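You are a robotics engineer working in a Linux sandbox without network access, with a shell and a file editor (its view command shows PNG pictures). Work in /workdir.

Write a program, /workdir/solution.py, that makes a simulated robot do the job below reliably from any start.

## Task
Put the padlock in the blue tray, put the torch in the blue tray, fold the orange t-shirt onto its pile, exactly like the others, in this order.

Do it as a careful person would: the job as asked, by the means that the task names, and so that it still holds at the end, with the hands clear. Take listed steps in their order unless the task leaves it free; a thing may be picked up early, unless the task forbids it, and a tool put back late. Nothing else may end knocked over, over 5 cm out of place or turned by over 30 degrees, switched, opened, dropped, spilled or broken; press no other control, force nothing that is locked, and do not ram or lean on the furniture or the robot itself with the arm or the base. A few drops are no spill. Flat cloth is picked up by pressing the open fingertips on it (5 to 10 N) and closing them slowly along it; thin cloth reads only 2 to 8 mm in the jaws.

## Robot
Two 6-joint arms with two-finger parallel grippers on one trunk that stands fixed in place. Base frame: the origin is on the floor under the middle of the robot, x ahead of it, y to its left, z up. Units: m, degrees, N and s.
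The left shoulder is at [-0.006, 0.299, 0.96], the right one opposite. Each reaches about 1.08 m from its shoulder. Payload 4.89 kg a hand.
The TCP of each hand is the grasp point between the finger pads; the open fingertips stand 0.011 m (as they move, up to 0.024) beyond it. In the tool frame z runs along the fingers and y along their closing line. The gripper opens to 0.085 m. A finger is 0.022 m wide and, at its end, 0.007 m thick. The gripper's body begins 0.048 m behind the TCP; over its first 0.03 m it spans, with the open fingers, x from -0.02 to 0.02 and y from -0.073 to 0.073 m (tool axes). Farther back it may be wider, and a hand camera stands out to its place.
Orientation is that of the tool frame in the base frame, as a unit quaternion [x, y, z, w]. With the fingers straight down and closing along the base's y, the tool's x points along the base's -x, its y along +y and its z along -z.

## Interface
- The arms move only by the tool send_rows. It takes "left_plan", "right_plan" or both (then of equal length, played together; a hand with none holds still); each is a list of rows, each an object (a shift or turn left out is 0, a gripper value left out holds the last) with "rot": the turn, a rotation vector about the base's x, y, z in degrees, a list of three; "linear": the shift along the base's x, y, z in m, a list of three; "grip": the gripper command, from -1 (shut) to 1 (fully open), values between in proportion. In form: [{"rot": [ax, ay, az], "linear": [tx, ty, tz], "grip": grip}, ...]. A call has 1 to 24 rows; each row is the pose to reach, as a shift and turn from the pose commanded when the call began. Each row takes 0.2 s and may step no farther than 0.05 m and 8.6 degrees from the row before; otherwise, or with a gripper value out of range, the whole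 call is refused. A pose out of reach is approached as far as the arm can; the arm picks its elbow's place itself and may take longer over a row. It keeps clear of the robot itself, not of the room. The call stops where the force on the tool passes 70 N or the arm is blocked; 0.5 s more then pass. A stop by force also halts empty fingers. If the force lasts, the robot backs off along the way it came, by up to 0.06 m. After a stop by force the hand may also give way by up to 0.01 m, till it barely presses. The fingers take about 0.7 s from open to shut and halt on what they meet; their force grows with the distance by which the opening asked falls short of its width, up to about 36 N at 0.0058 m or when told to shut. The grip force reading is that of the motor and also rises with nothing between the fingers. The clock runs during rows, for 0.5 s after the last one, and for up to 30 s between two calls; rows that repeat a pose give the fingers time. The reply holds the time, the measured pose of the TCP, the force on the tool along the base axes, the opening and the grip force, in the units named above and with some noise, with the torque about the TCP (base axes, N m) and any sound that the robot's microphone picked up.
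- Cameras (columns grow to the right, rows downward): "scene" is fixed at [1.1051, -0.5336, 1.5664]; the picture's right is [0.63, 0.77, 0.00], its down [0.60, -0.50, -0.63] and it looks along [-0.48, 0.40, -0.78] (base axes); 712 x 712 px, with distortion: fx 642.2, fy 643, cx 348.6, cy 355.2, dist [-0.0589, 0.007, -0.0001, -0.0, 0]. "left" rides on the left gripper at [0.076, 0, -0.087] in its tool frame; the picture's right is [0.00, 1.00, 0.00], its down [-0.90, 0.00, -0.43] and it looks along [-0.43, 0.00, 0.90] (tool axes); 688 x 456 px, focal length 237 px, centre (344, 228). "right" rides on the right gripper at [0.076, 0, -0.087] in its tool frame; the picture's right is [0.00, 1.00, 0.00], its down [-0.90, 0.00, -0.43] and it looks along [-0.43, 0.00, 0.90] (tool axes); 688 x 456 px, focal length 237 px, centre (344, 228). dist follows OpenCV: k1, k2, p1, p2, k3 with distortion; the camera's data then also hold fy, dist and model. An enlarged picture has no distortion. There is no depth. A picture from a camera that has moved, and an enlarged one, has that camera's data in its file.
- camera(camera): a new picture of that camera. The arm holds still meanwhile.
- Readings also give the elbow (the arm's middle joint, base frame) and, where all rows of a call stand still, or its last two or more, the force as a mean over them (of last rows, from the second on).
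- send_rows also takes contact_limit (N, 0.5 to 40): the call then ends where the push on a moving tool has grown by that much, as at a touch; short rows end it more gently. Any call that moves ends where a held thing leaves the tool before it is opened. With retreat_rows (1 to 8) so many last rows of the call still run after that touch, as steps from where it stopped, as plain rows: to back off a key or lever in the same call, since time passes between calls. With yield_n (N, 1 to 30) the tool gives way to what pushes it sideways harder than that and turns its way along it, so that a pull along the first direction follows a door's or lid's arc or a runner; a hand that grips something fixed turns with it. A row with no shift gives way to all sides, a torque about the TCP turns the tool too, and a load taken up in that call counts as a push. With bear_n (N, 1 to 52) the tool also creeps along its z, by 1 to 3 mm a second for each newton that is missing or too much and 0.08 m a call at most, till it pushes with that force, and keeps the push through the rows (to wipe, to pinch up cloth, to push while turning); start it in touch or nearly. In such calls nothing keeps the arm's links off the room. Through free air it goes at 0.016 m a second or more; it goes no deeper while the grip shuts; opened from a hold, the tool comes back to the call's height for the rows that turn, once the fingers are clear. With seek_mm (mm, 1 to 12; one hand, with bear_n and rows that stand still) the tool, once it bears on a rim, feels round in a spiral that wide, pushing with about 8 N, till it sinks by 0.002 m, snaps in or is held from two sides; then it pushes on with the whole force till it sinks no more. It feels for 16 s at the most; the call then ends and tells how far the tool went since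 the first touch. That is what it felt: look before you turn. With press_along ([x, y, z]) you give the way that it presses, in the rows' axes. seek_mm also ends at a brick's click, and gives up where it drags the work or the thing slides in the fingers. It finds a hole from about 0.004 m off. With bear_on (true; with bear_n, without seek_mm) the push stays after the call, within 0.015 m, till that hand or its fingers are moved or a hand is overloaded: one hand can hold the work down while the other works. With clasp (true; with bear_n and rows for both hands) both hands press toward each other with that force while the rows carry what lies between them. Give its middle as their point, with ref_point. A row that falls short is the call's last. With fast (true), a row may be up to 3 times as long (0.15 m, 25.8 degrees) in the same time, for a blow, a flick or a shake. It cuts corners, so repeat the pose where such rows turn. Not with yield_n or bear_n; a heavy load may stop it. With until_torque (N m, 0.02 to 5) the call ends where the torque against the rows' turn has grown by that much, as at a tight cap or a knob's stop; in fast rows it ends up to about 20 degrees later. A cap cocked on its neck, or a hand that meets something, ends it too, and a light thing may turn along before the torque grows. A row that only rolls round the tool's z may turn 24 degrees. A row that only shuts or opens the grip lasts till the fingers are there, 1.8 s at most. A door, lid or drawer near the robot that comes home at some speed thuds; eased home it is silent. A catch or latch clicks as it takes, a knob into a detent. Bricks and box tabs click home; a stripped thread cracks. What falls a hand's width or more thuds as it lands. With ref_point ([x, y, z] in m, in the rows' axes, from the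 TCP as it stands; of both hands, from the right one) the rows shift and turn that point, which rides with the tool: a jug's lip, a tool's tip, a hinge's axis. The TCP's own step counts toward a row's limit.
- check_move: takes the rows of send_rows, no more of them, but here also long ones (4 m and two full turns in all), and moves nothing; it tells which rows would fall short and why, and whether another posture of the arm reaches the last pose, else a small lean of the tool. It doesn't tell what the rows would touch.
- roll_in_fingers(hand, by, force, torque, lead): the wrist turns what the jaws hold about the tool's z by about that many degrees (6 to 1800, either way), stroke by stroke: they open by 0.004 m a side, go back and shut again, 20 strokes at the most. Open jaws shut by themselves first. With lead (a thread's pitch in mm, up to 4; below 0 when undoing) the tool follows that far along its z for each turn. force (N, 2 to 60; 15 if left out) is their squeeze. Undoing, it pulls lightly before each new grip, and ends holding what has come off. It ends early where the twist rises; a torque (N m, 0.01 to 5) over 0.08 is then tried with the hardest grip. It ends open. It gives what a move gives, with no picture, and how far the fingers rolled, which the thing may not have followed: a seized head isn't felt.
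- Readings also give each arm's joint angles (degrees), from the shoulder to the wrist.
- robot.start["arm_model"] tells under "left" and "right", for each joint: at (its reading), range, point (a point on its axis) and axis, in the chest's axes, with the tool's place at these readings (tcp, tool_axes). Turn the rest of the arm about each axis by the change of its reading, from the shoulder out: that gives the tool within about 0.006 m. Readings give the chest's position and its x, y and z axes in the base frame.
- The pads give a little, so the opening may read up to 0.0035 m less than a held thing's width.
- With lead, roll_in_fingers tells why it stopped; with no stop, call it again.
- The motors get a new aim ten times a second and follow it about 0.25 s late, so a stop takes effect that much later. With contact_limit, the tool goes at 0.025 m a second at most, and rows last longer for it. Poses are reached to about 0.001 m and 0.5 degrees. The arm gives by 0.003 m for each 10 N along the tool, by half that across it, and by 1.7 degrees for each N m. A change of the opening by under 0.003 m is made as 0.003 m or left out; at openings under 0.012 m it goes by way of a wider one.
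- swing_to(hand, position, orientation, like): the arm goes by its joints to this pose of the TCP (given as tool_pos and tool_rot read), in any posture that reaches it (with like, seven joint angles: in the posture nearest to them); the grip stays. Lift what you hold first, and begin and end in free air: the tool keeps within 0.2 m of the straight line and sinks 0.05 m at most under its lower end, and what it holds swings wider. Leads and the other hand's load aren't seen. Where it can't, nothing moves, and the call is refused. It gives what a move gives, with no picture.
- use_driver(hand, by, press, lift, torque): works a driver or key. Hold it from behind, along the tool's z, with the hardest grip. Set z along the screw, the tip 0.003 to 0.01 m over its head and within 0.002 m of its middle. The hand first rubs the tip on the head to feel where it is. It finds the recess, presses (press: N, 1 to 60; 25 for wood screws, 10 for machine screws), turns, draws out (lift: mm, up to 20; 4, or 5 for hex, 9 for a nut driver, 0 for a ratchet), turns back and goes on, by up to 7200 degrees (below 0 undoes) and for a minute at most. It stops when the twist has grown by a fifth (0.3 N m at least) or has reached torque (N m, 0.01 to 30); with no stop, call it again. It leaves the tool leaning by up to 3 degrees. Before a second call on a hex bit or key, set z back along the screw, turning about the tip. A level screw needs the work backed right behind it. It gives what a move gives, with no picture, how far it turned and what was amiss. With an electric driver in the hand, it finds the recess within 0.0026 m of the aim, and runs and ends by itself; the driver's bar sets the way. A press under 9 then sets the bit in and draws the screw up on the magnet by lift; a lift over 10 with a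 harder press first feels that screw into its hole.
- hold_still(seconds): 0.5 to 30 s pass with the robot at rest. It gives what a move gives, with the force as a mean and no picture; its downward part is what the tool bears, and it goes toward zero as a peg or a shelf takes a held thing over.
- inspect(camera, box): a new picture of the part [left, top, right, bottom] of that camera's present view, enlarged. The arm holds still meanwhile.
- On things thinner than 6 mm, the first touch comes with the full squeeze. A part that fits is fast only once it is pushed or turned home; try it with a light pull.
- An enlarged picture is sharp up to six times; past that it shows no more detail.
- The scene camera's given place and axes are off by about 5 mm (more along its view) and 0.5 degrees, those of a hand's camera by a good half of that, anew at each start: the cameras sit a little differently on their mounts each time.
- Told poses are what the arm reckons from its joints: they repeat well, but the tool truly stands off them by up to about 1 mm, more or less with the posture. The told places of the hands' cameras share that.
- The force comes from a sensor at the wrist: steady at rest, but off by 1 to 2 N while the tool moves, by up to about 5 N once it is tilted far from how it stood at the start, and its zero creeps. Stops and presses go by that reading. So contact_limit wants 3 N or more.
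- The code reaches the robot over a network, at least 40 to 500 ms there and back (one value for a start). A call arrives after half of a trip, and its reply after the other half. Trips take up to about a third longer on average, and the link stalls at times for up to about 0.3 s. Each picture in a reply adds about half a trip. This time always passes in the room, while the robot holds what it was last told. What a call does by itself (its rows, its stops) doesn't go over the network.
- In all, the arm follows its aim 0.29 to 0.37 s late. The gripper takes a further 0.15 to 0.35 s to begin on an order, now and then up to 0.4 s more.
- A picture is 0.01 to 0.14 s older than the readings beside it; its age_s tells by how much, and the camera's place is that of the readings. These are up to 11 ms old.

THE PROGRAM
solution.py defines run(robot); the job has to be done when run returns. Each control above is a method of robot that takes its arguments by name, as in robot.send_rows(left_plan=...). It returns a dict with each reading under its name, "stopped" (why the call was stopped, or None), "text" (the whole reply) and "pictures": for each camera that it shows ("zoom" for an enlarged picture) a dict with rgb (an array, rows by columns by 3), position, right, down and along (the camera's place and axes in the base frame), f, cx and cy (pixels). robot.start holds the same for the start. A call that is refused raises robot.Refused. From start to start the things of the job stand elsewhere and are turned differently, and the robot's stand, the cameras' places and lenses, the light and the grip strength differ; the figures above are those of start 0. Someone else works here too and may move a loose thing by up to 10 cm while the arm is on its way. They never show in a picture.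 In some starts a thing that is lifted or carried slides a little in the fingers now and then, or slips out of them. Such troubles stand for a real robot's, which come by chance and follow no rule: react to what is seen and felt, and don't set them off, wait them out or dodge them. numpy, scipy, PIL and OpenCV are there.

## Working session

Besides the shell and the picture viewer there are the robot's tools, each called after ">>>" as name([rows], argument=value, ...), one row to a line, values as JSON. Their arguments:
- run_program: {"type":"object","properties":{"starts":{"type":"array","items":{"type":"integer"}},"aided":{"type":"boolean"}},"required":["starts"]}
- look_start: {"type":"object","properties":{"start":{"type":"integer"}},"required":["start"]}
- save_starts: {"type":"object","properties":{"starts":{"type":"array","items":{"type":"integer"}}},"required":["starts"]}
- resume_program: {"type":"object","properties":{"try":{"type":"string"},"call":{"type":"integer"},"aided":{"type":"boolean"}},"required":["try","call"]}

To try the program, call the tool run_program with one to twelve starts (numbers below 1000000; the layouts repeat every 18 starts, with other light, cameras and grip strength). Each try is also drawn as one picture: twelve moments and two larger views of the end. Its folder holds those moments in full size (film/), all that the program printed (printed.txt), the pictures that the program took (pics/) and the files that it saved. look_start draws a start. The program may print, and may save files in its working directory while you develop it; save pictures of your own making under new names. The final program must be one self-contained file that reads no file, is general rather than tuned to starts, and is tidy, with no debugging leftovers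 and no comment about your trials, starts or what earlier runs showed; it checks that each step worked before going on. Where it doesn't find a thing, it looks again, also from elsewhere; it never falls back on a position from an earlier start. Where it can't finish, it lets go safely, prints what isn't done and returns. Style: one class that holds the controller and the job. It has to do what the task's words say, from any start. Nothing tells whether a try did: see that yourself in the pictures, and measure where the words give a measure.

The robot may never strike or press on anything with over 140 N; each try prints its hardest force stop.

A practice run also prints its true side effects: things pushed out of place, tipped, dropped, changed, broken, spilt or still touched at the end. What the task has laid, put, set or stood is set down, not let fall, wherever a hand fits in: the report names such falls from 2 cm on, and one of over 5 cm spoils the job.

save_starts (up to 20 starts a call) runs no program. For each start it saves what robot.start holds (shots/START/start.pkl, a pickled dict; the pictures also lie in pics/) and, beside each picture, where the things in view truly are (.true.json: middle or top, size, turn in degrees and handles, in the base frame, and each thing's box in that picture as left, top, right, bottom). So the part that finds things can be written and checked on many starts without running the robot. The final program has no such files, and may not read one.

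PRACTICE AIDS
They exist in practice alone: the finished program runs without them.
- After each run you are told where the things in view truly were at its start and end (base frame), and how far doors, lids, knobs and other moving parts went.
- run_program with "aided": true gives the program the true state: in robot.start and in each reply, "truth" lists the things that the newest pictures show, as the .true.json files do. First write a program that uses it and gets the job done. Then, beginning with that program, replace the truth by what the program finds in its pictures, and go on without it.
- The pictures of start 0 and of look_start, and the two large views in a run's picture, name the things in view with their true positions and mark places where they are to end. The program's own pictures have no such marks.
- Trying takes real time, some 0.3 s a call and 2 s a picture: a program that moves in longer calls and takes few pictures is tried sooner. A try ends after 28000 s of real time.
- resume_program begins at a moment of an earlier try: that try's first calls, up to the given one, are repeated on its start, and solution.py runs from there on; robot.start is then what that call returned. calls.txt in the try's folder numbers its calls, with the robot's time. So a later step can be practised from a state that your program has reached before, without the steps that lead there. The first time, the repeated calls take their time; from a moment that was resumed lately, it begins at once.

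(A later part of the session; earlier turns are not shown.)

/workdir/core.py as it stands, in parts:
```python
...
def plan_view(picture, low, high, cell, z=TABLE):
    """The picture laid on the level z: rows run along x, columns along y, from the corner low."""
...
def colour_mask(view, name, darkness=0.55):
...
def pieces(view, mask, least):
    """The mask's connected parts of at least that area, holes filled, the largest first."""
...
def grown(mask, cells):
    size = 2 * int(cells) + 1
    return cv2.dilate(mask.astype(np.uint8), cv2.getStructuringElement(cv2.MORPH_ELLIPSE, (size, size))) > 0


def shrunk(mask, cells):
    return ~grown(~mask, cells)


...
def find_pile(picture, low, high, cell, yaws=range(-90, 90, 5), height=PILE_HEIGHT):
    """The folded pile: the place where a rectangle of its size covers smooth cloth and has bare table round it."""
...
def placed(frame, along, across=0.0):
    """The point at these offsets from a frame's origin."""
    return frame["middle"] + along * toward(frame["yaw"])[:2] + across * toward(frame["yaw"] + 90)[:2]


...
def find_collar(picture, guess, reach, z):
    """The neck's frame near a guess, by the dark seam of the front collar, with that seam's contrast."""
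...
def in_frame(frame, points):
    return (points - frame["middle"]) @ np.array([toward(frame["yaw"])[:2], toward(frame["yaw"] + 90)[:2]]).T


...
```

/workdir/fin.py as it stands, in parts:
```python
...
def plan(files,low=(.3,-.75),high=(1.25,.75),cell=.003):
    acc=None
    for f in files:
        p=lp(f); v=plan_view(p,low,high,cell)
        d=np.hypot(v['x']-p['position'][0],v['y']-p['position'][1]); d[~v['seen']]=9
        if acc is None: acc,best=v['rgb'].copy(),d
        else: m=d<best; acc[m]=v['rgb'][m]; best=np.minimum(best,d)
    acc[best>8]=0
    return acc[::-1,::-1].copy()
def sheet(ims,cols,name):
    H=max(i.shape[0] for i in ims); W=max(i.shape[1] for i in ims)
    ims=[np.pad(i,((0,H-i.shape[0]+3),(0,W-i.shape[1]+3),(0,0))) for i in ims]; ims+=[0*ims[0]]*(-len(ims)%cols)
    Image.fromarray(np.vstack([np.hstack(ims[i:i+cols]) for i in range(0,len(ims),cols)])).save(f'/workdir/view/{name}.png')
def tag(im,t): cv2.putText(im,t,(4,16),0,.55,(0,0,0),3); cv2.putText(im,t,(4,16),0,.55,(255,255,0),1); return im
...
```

```bash
cd /workdir && cmp solution.py core_023.py && echo same; ls runs/023_start289 runs/023_start289/film; ls runs/023_start289/pics | tail -24; tail -32 runs/023_start289/calls.txt | cut -c1-160; cat fe.py; cat ba2.py; sed -n 1,40p t4.py
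```

```text
same
runs/023_start289:
calls.txt
film
film.png
pics
printed.txt
solution.py

runs/023_start289/film:
00_0s.png
01_23s.png
02_46s.png
03_75s.png
04_104s.png
05_138s.png
06_183s.png
07_235s.png
08_296s.png
09_395s.png
10_493s.png
11_609s.png
265_left.json
265_left.png
266_right.json
266_right.png
275_left.json
275_left.png
276_right.json
276_right.png
279_right.json
279_right.png
285_right.json
285_right.png
298_right.json
298_right.png
301_right.json
301_right.png
307_right.json
307_right.png
312_right.json
312_right.png
315_left.json
315_left.png
323_left.json
323_left.png
248 547.5 s send_rows
249 552.4 s send_rows
250 558.7 s send_rows
251 561.0 s send_rows
252 566.3 s send_rows
253 568.1 s send_rows
254 568.2 s camera
255 570.9 s send_rows
256 572.7 s send_rows
257 572.8 s camera
258 576.0 s send_rows
259 577.8 s send_rows
260 578.9 s send_rows
261 581.7 s send_rows
262 581.8 s camera
263 584.8 s send_rows
264 586.2 s send_rows
265 587.3 s send_rows
266 590.0 s send_rows
267 590.0 s camera
268 592.8 s send_rows
269 594.6 s send_rows
270 594.7 s camera
271 596.8 s send_rows
272 597.8 s send_rows
273 599.4 s send_rows
274 600.9 s send_rows
275 603.5 s send_rows
276 605.6 s send_rows
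277 607.2 s send_rows
278 607.3 s camera
279 609.2 s send_rows
"""fe.py runs: how far the laid shirt stands out at collar end, fold end, left, right; collar offsets"""
from fin import *
import re
def edges(p,pile,z):
    view=plan_view(p,pile['middle']-.32,pile['middle']+.32,.002,z)
    q=in_frame(pile,pieces(view,shrunk(grown(colour_mask(view,'cloth'),1),1),.02)[0]['outline'])
    return np.array([q[:,0].max(),-q[:,0].min(),q[:,1].max(),-q[:,1].min()])
for run in sys.argv[1:]:
  for d in sorted(glob.glob(f'runs/{run}_start*')):
    L=open(d+'/log.txt').read()
    for g in re.finditer(r'LAID (\[.*?\]) (\S+)',L):
        pile=dict(middle=np.array(eval(g.group(1))),yaw=float(g.group(2))); k=g.start()
        before=lp(d+'/pics/'+re.findall(r'pic (\S+_right.png) look_at_pile',L[:k])[-1]); after=lp(d+'/pics/'+re.findall(r'pic (\S+_right.png) look_at_pile',L[k:])[0])
        a,b=edges(before,pile,.771),edges(after,pile,.786); E=re.search(r'ERROR (\S+)',L[k:]); H=re.findall(r'HALF .*? (\S+)\n',L[:k])[-1]
        ca,cb=[in_frame(pile,find_collar(p,dict(pile,middle=placed(pile,.16)),.05,z)['middle']) for p,z in((before,.779),(after,.792))]
        r=lambda v:np.rint(np.array(v)*1e3).astype(int).tolist()
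        print(d[5:],H,'pile',r(a),'out',r(b-a),'size',r([(b-a)[:2].sum(),(b-a)[2:].sum()]),'collar',r(ca),r(cb-ca),E and E.group(1))
"""ba2.py name run_start...: half view, pile just before the lay and after it (pile frame before the lay)"""
from fin import *
import re
ims=[]
for rs in sys.argv[2:]:
    run,s=rs.split('_'); L=open(f'runs/{run}_start{s}/log.txt').read(); d=f'runs/{run}_start{s}/pics/'
    for g in re.finditer(r'LAID (\[.*?\]) (\S+)',L):
        m,yaw=np.array(eval(g.group(1))),float(g.group(2)); k=g.start()
        before=re.findall(r'pic (\S+_right.png) look_at_pile',L[:k])[-1]; after=re.findall(r'pic (\S+_right.png) look_at_pile',L[k:])
        H=re.findall(r'HALF (\[.*?\]) (\S+) (\S+) (\S+)',L[:k])[-1]
        for n,z in ((before,.776),(after[0],.783)):
            p=lp(d+n); mm,yy=m,yaw
            v=plan_view(p,mm-.3,mm+.3,.00125,z); im=np.ascontiguousarray(v['rgb'][:480,:480][::-1,::-1])
            im=cv2.warpAffine(im,cv2.getRotationMatrix2D((239.5,239.5),-yy,1),(480,480))
            cv2.rectangle(im,(240-112,240-140),(240+112,240+140),(0,255,0),1)
            ims.append(tag(im[70:410,105:375].copy(),f'{s} {n[:3]} {H[3]}'))
sheet(ims,6,sys.argv[1])
from fin import *
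from st import stages
def job(run,s):
    x=Job.__new__(Job); L=open(f'/workdir/runs/{run}_start{s}/log.txt').read()
    m=re.search(r'yc (\S+) edge (\S+) (\S+) (\S+)',L); x.centre,x.edge,x.low,x.high=map(float,m.groups())
    x.pile=find_pile(lp(f'/workdir/runs/{run}_start{s}/pics/003_right.png'),(0.4,-1.25),(1.25,0.2),0.005)
    return x,L
import re
if __name__=='__main__':
  for s in (1,2,3,4,5,8,9,10,12,13,14,16):
    x,L=job('008',s)
    for n,w,fs in stages('008',s,'take_hem')[2][:1]:
        v=x.cloth_view(lp(fs[0])); k=find_neck(v,135,35); print(s,'neck %.4f'%k['misfit'],k['yaw'],(on_shirt(k,.016,.092)-k['middle']).round(2),end=' | ')
    for n,w,fs in stages('008',s,'look_down')[2][:2]:
        v=x.cloth_view(*map(lp,fs)); k=find_flat_shirt(v); print(n[:3],k and (round(k['yaw']),lower_end(v['shirt']['outline'],k,[-.16,.16]).round(3),[side_of(v['shirt']['outline'],k,sd,[-.345]).round(3) for sd in(-1,1)],round(find_collar(lp(fs[1]),k,.025,.745)['contrast'],4)),end=' ')
    print()
```

```bash
cd /workdir && cat > fin23.py <<'E'
from fin import *
import os
def edges(p,pile,z):
    view=plan_view(p,pile['middle']-.32,pile['middle']+.32,.002,z)
    q=in_frame(pile,pieces(view,shrunk(grown(colour_mask(view,'cloth'),1),1),.02)[0]['outline'])
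    return np.array([q[:,0].max(),-q[:,0].min(),q[:,1].max(),-q[:,1].min()])
def pile_in(p,h,yaws=range(-85,90,5)):
    c=p['position'][:2]; r=find_pile(p,c-.36,c+.36,.005,yaws,h)
    return r and (find_pile(p,c-.36,c+.36,.0025,r['yaw']+np.arange(-4,5),h) or r)
def crop(p,pile,z,t):
    m=pile['middle']; v=plan_view(p,m-.3,m+.3,.00125,z); im=np.ascontiguousarray(v['rgb'][:480,:480][::-1,::-1])
    im=cv2.warpAffine(im,cv2.getRotationMatrix2D((239.5,239.5),-pile['yaw'],1),(480,480))
    return tag(im[60:420,90:390].copy(),t)
r=lambda v:np.rint(np.array(v)*1e3).astype(int).tolist()
ims=[]
for s in (289,291,292,294,295,297,301,302,303,304,305):
    d=f'runs/023_start{s}/pics/'; fs=sorted(f for f in os.listdir(d) if f.endswith('.png')); n=lambda f:int(f[:3])
    k=max(i for i in range(1,len(fs)) if 'right' in fs[i] and 'left' in fs[i-1] and n(fs[i])==n(fs[i-1])+1)
    R=[f for f in fs[k+1:] if 'right' in f]; j=max(range(1,len(R)),key=lambda i:n(R[i])-n(R[i-1]))
    b,a,e=(lp(d+f) for f in (R[j-1],R[j],R[-1]))
    pb=pile_in(b,.03); pa=pile_in(a,.038); pe=pile_in(e,.038)
    first=[f for f in fs if 'right' in f and n(f)>10][0]; p0=lp(d+first); home=pile_in(p0,.03)
    eb=edges(b,pb,.771); ea=edges(a,pb,.786); ee=edges(e,pe,.786); sz=lambda q:np.array([q[:2].sum(),q[2:].sum()])
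    cb=in_frame(pb,find_collar(b,dict(pb,middle=placed(pb,.16)),.05,.779)['middle']); ca=find_collar(a,dict(pb,middle=placed(pb,.16)),.05,.792); ce=find_collar(e,dict(pe,middle=placed(pe,.16)),.05,.792)
    print(s,R[j-1][:3],R[j][:3],R[-1][:3],'pile',r(eb),'out',r(ea-eb),'size',r(sz(ea)-sz(eb)),'collar',r(in_frame(pb,ca['middle'])-cb),'| end size',r(sz(ee)-sz(eb)),'collar',r(in_frame(pe,ce['middle'])),
          '| home off',home and r(pe['middle']-home['middle']),home and pe['yaw']-home['yaw'])
    ims+=[crop(a,pb,.783,f'{s} laid'),crop(e,pe,.783,f'{s} end')]
ims.append(crop(b,pb,.776,'pile alone'))
sheet(ims,6,'f023')
E
timeout 300 python3 fin23.py
```

```text
289 285 298 312 pile [175, 174, 140, 139] out [-2, 20, 3, 0] size [18, 3] collar [-14, 16] | end size [15, 3] collar [167, 22] | home off [3, 3] 2.0
291 355 364 382 pile [178, 173, 141, 139] out [0, 12, 7, 1] size [12, 8] collar [-7, -2] | end size [15, 4] collar [168, -3] | home off [-1, 3] 0.0
292 461 476 495 pile [180, 172, 140, 142] out [2, 4, 4, 12] size [6, 16] collar [-9, 0] | end size [4, 15] collar [162, 3] | home off [5, -4] 2.0
294 143 157 177 pile [180, 175, 145, 162] out [18, 0, 1, -6] size [17, -5] collar [-7, -2] | end size [14, -18] collar [158, 1] | home off [-12, -3] 1.0
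295 343 351 370 pile [185, 175, 142, 144] out [-4, 22, -4, 1] size [18, -3] collar [-11, -10] | end size [14, 0] collar [171, -7] | home off [6, -8] 2.0
297 160 174 189 pile [182, 172, 140, 144] out [6, 12, 6, -2] size [18, 4] collar [-12, 9] | end size [13, 7] collar [162, 3] | home off [5, 11] 4.0
301 142 152 172 pile [183, 175, 141, 146] out [3, 14, 2, 6] size [17, 9] collar [-7, 0] | end size [10, 7] collar [171, 1] | home off [8, 8] 2.0
302 477 485 499 pile [181, 174, 147, 144] out [1, 12, -6, -2] size [13, -8] collar [-9, -4] | end size [7, -7] collar [166, -5] | home off [-7, -18] 2.0
303 231 240 254 pile [180, 172, 138, 142] out [-2, 4, 0, 6] size [2, 6] collar [-15, 6] | end size [2, 5] collar [158, 10] | home off [4, -12] 2.0
304 141 153 167 pile [186, 176, 145, 141] out [-4, 19, -5, 5] size [15, 0] collar [-11, 5] | end size [4, 4] collar [168, 4] | home off [-8, -4] 2.0
305 135 145 154 pile [176, 174, 140, 138] out [6, 6, 6, 6] size [12, 12] collar [-1, -3] | end size [9, 11] collar [168, -2] | home off [6, 19] 1.0
```

View /workdir/view/f023.png

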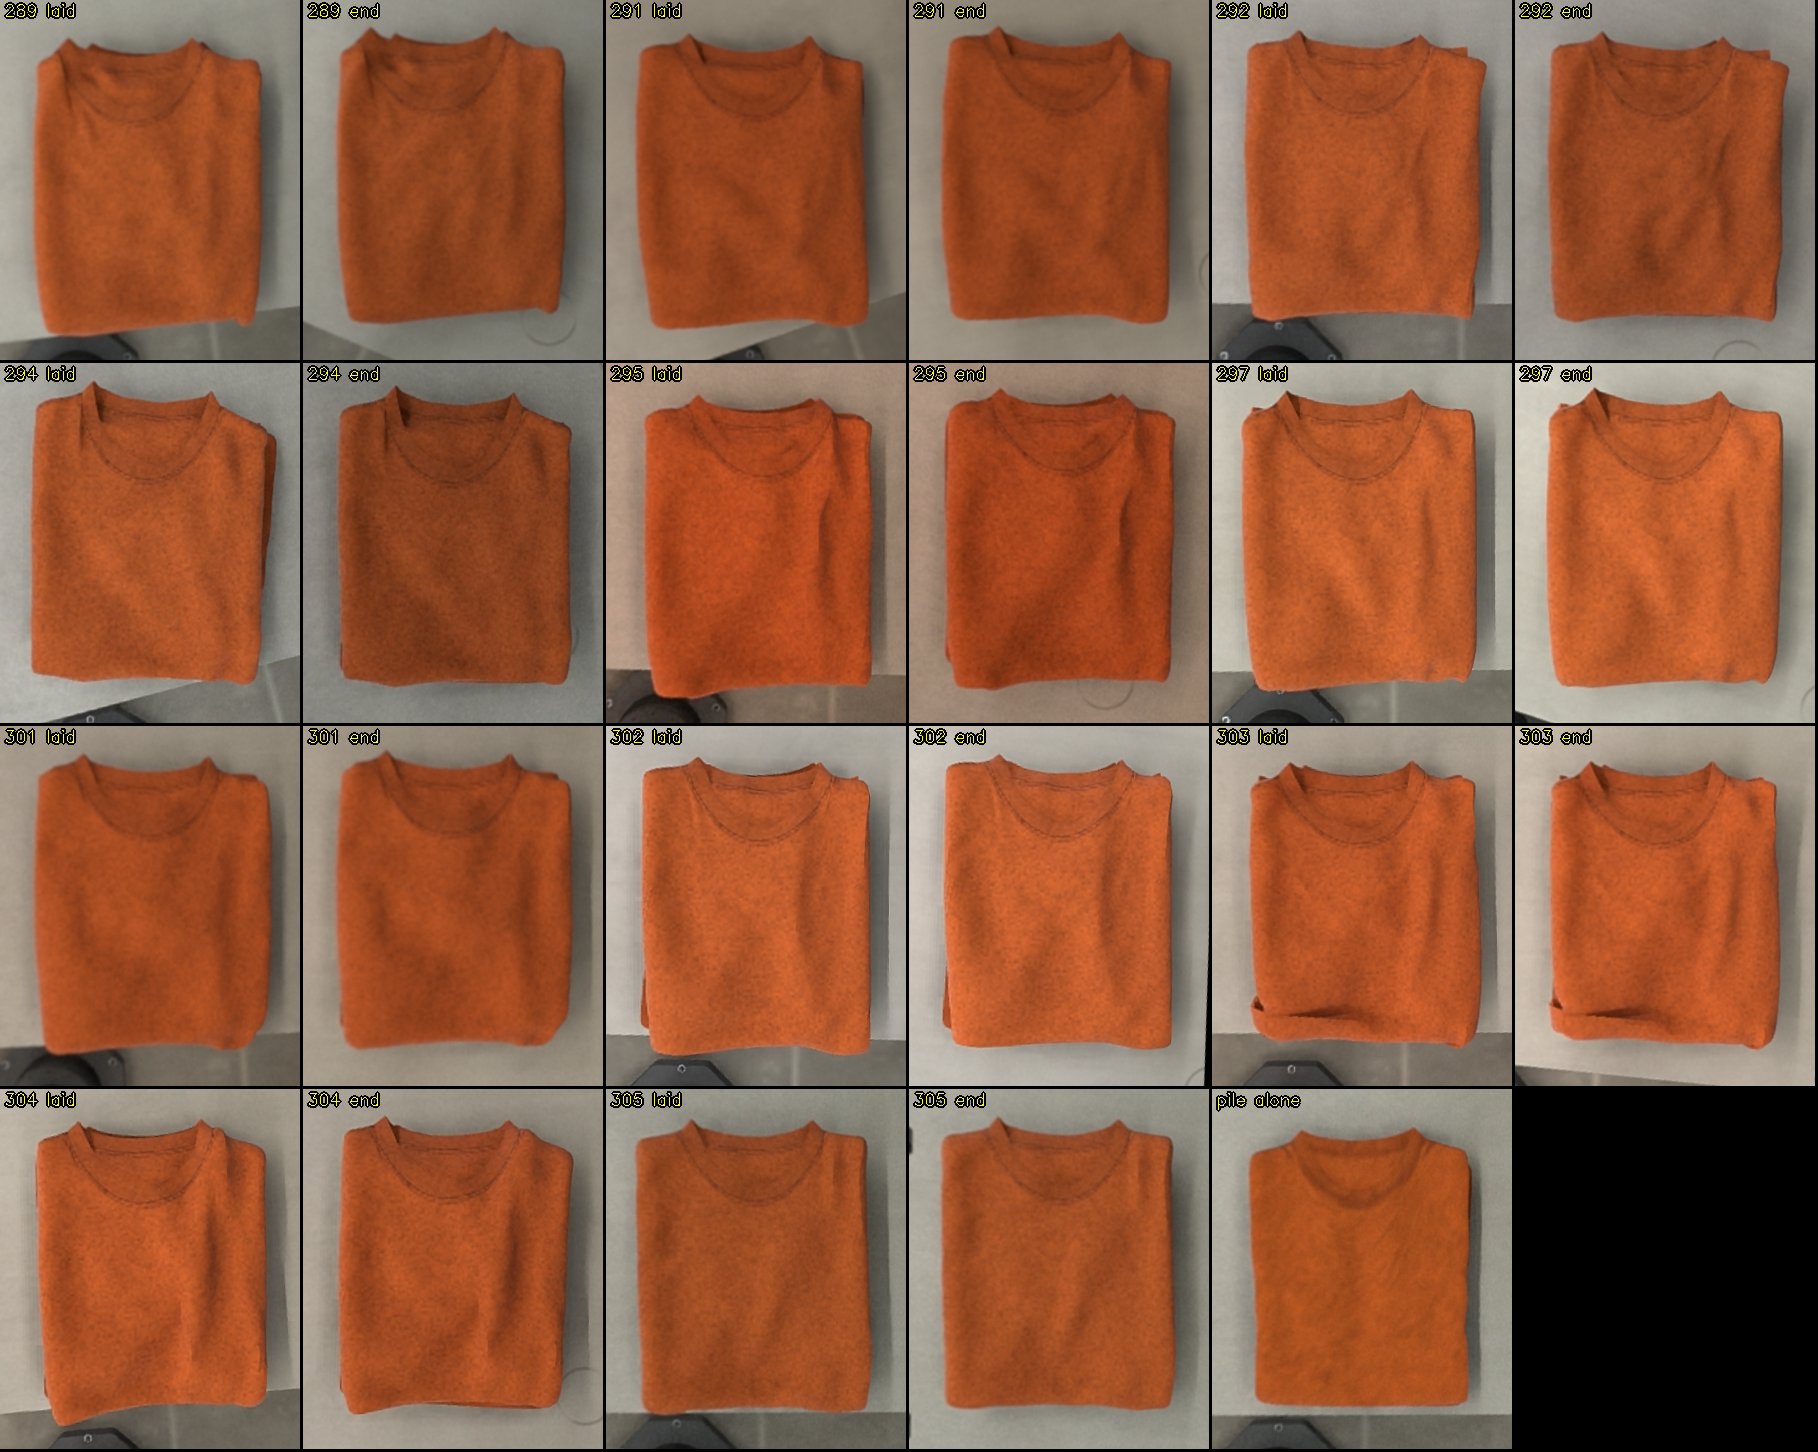

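View /workdir/runs/023_start288/film.png

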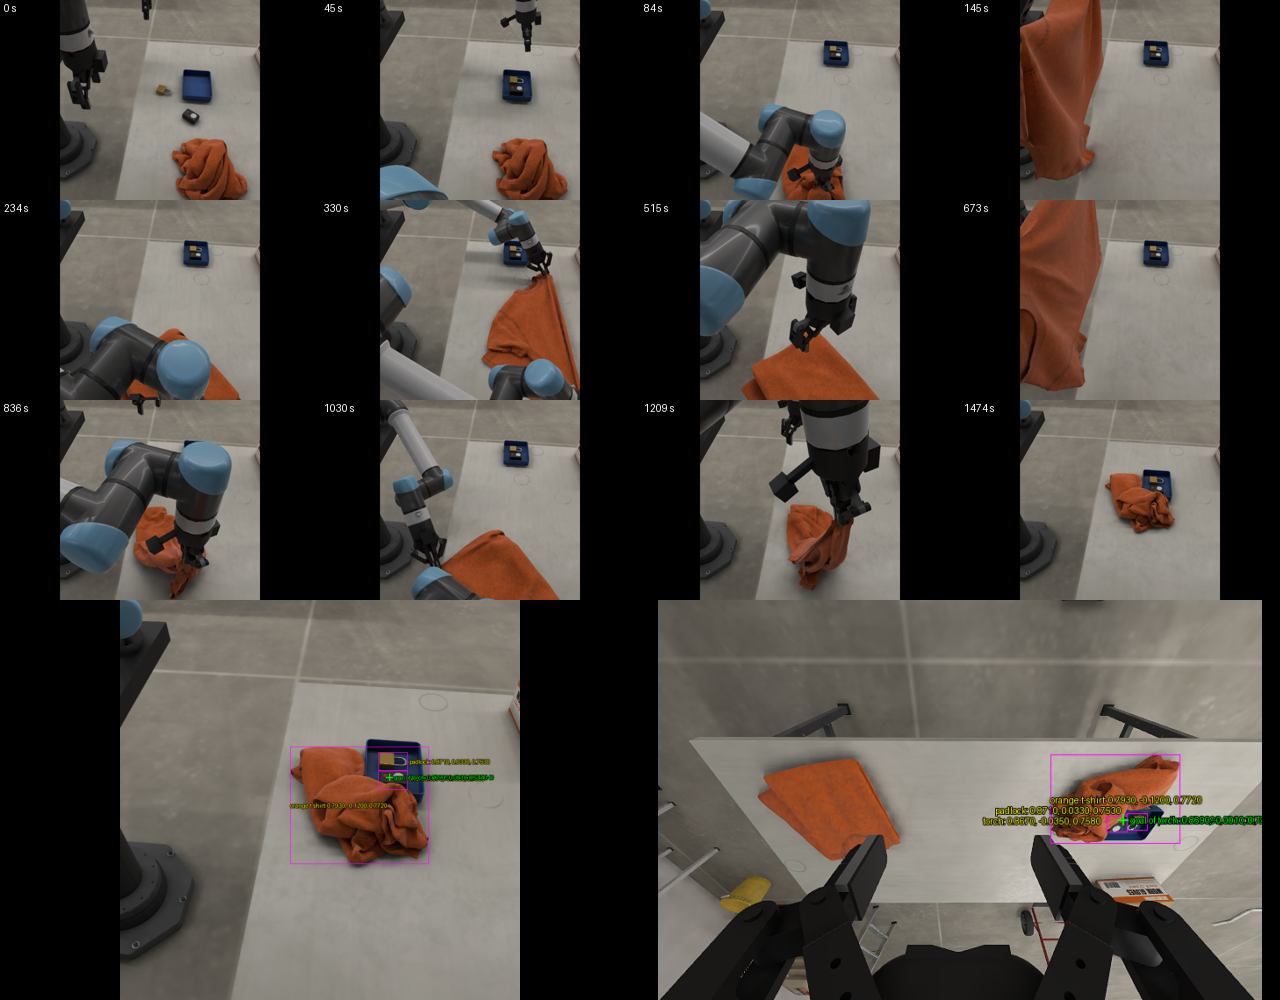

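```bash
cd /workdir && cat > /tmp/p288.py <<'E'
import sys; sys.path.insert(0,'/workdir')
from fin import *
import os
d='/workdir/runs/023_start288/pics/'; ims=[]
for f in sorted(os.listdir(d)):
    if f.endswith('right.png'):
        p=lp(d+f)
        if p['position'][1]<-0.44 and abs(p['position'][2]-1.2)<.015 and p['along'][2]<-.8 and int(f[:3])>10:
            v=plan_view(p,(.55,-1.2),(1.15,-.25),.004,.775); ims.append(tag(np.ascontiguousarray(v['rgb'][::-1,::-1]),f[:3]))
print(len(ims)); sheet(ims,8,'p288')
ims=[]
for s in (288,289,291,292,294,295,297,301,302,303,304,305):
    d=f'/workdir/runs/023_start{s}/pics/'; f=sorted(f for f in os.listdir(d) if f.endswith('left.png'))[-1]; p=lp(d+f); c=p['position'][:2]
    v=plan_view(p,c-.16,c+.16,.0012,.755); ims.append(tag(np.ascontiguousarray(v['rgb'][::-1,::-1]),str(s)))
sheet(ims,6,'t023')
E
timeout 200 python3 /tmp/p288.py; cmp solution.py runs/023_start305/solution.py && echo "solution.py is the tested file"
```

```text
37
solution.py is the tested file
```

View /workdir/view/p288.png

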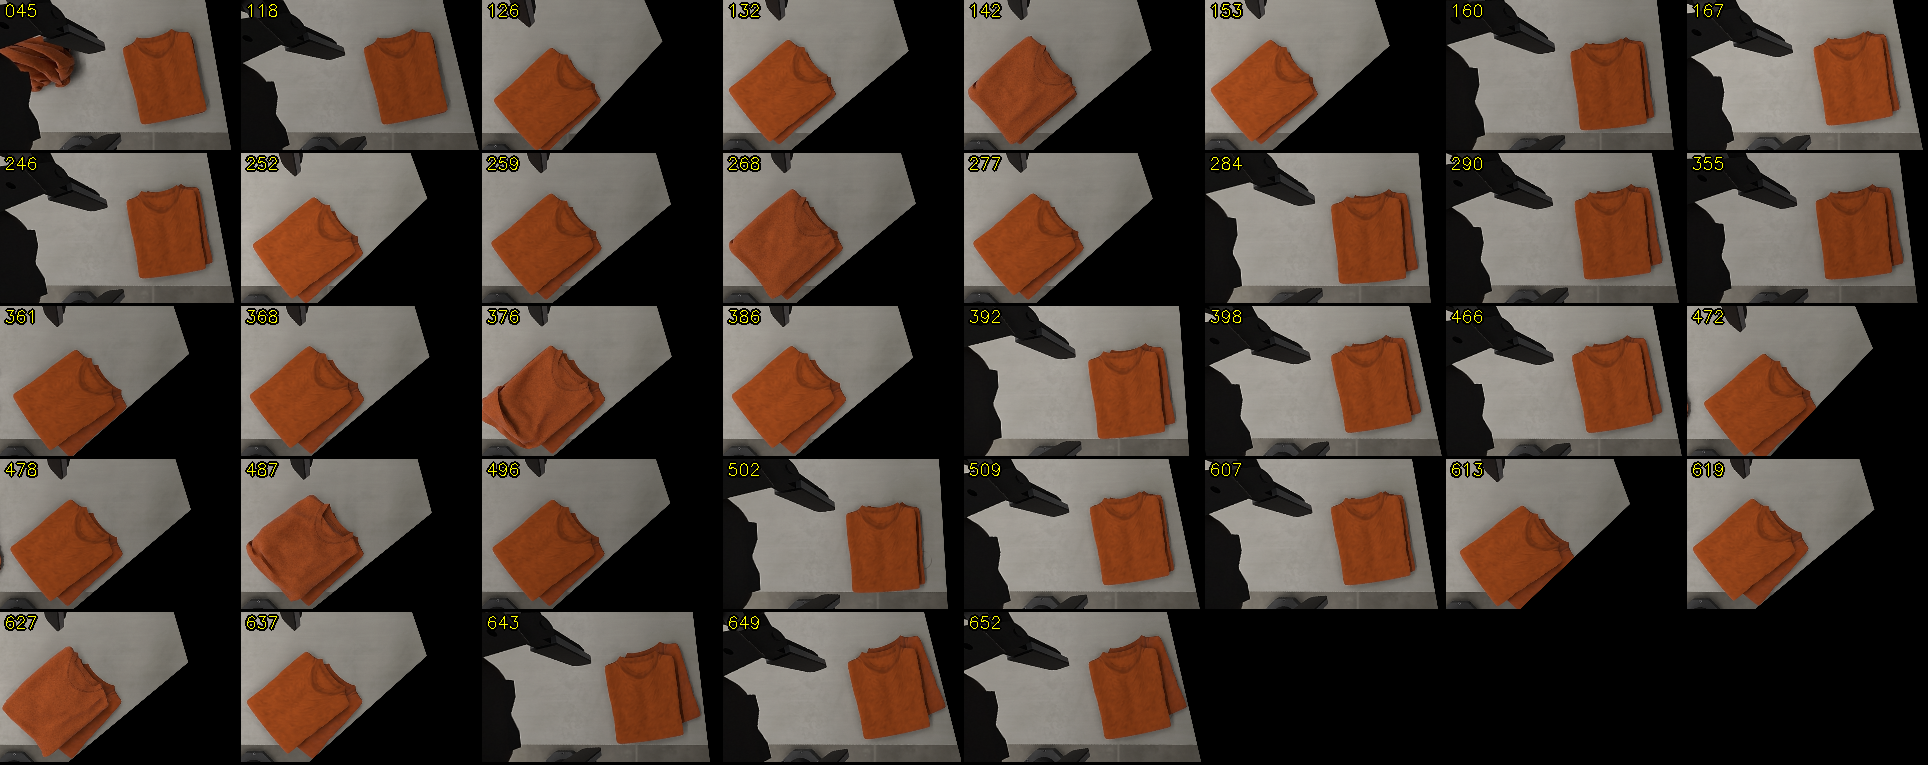

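View /workdir/view/t023.png

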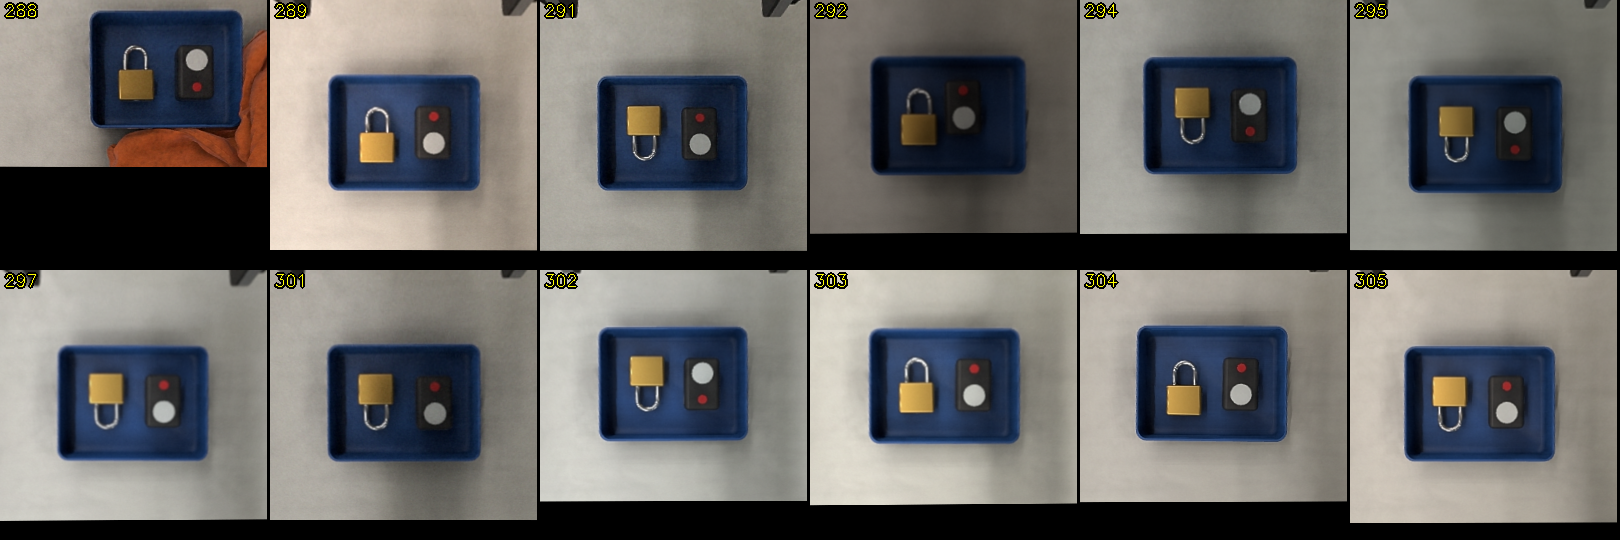

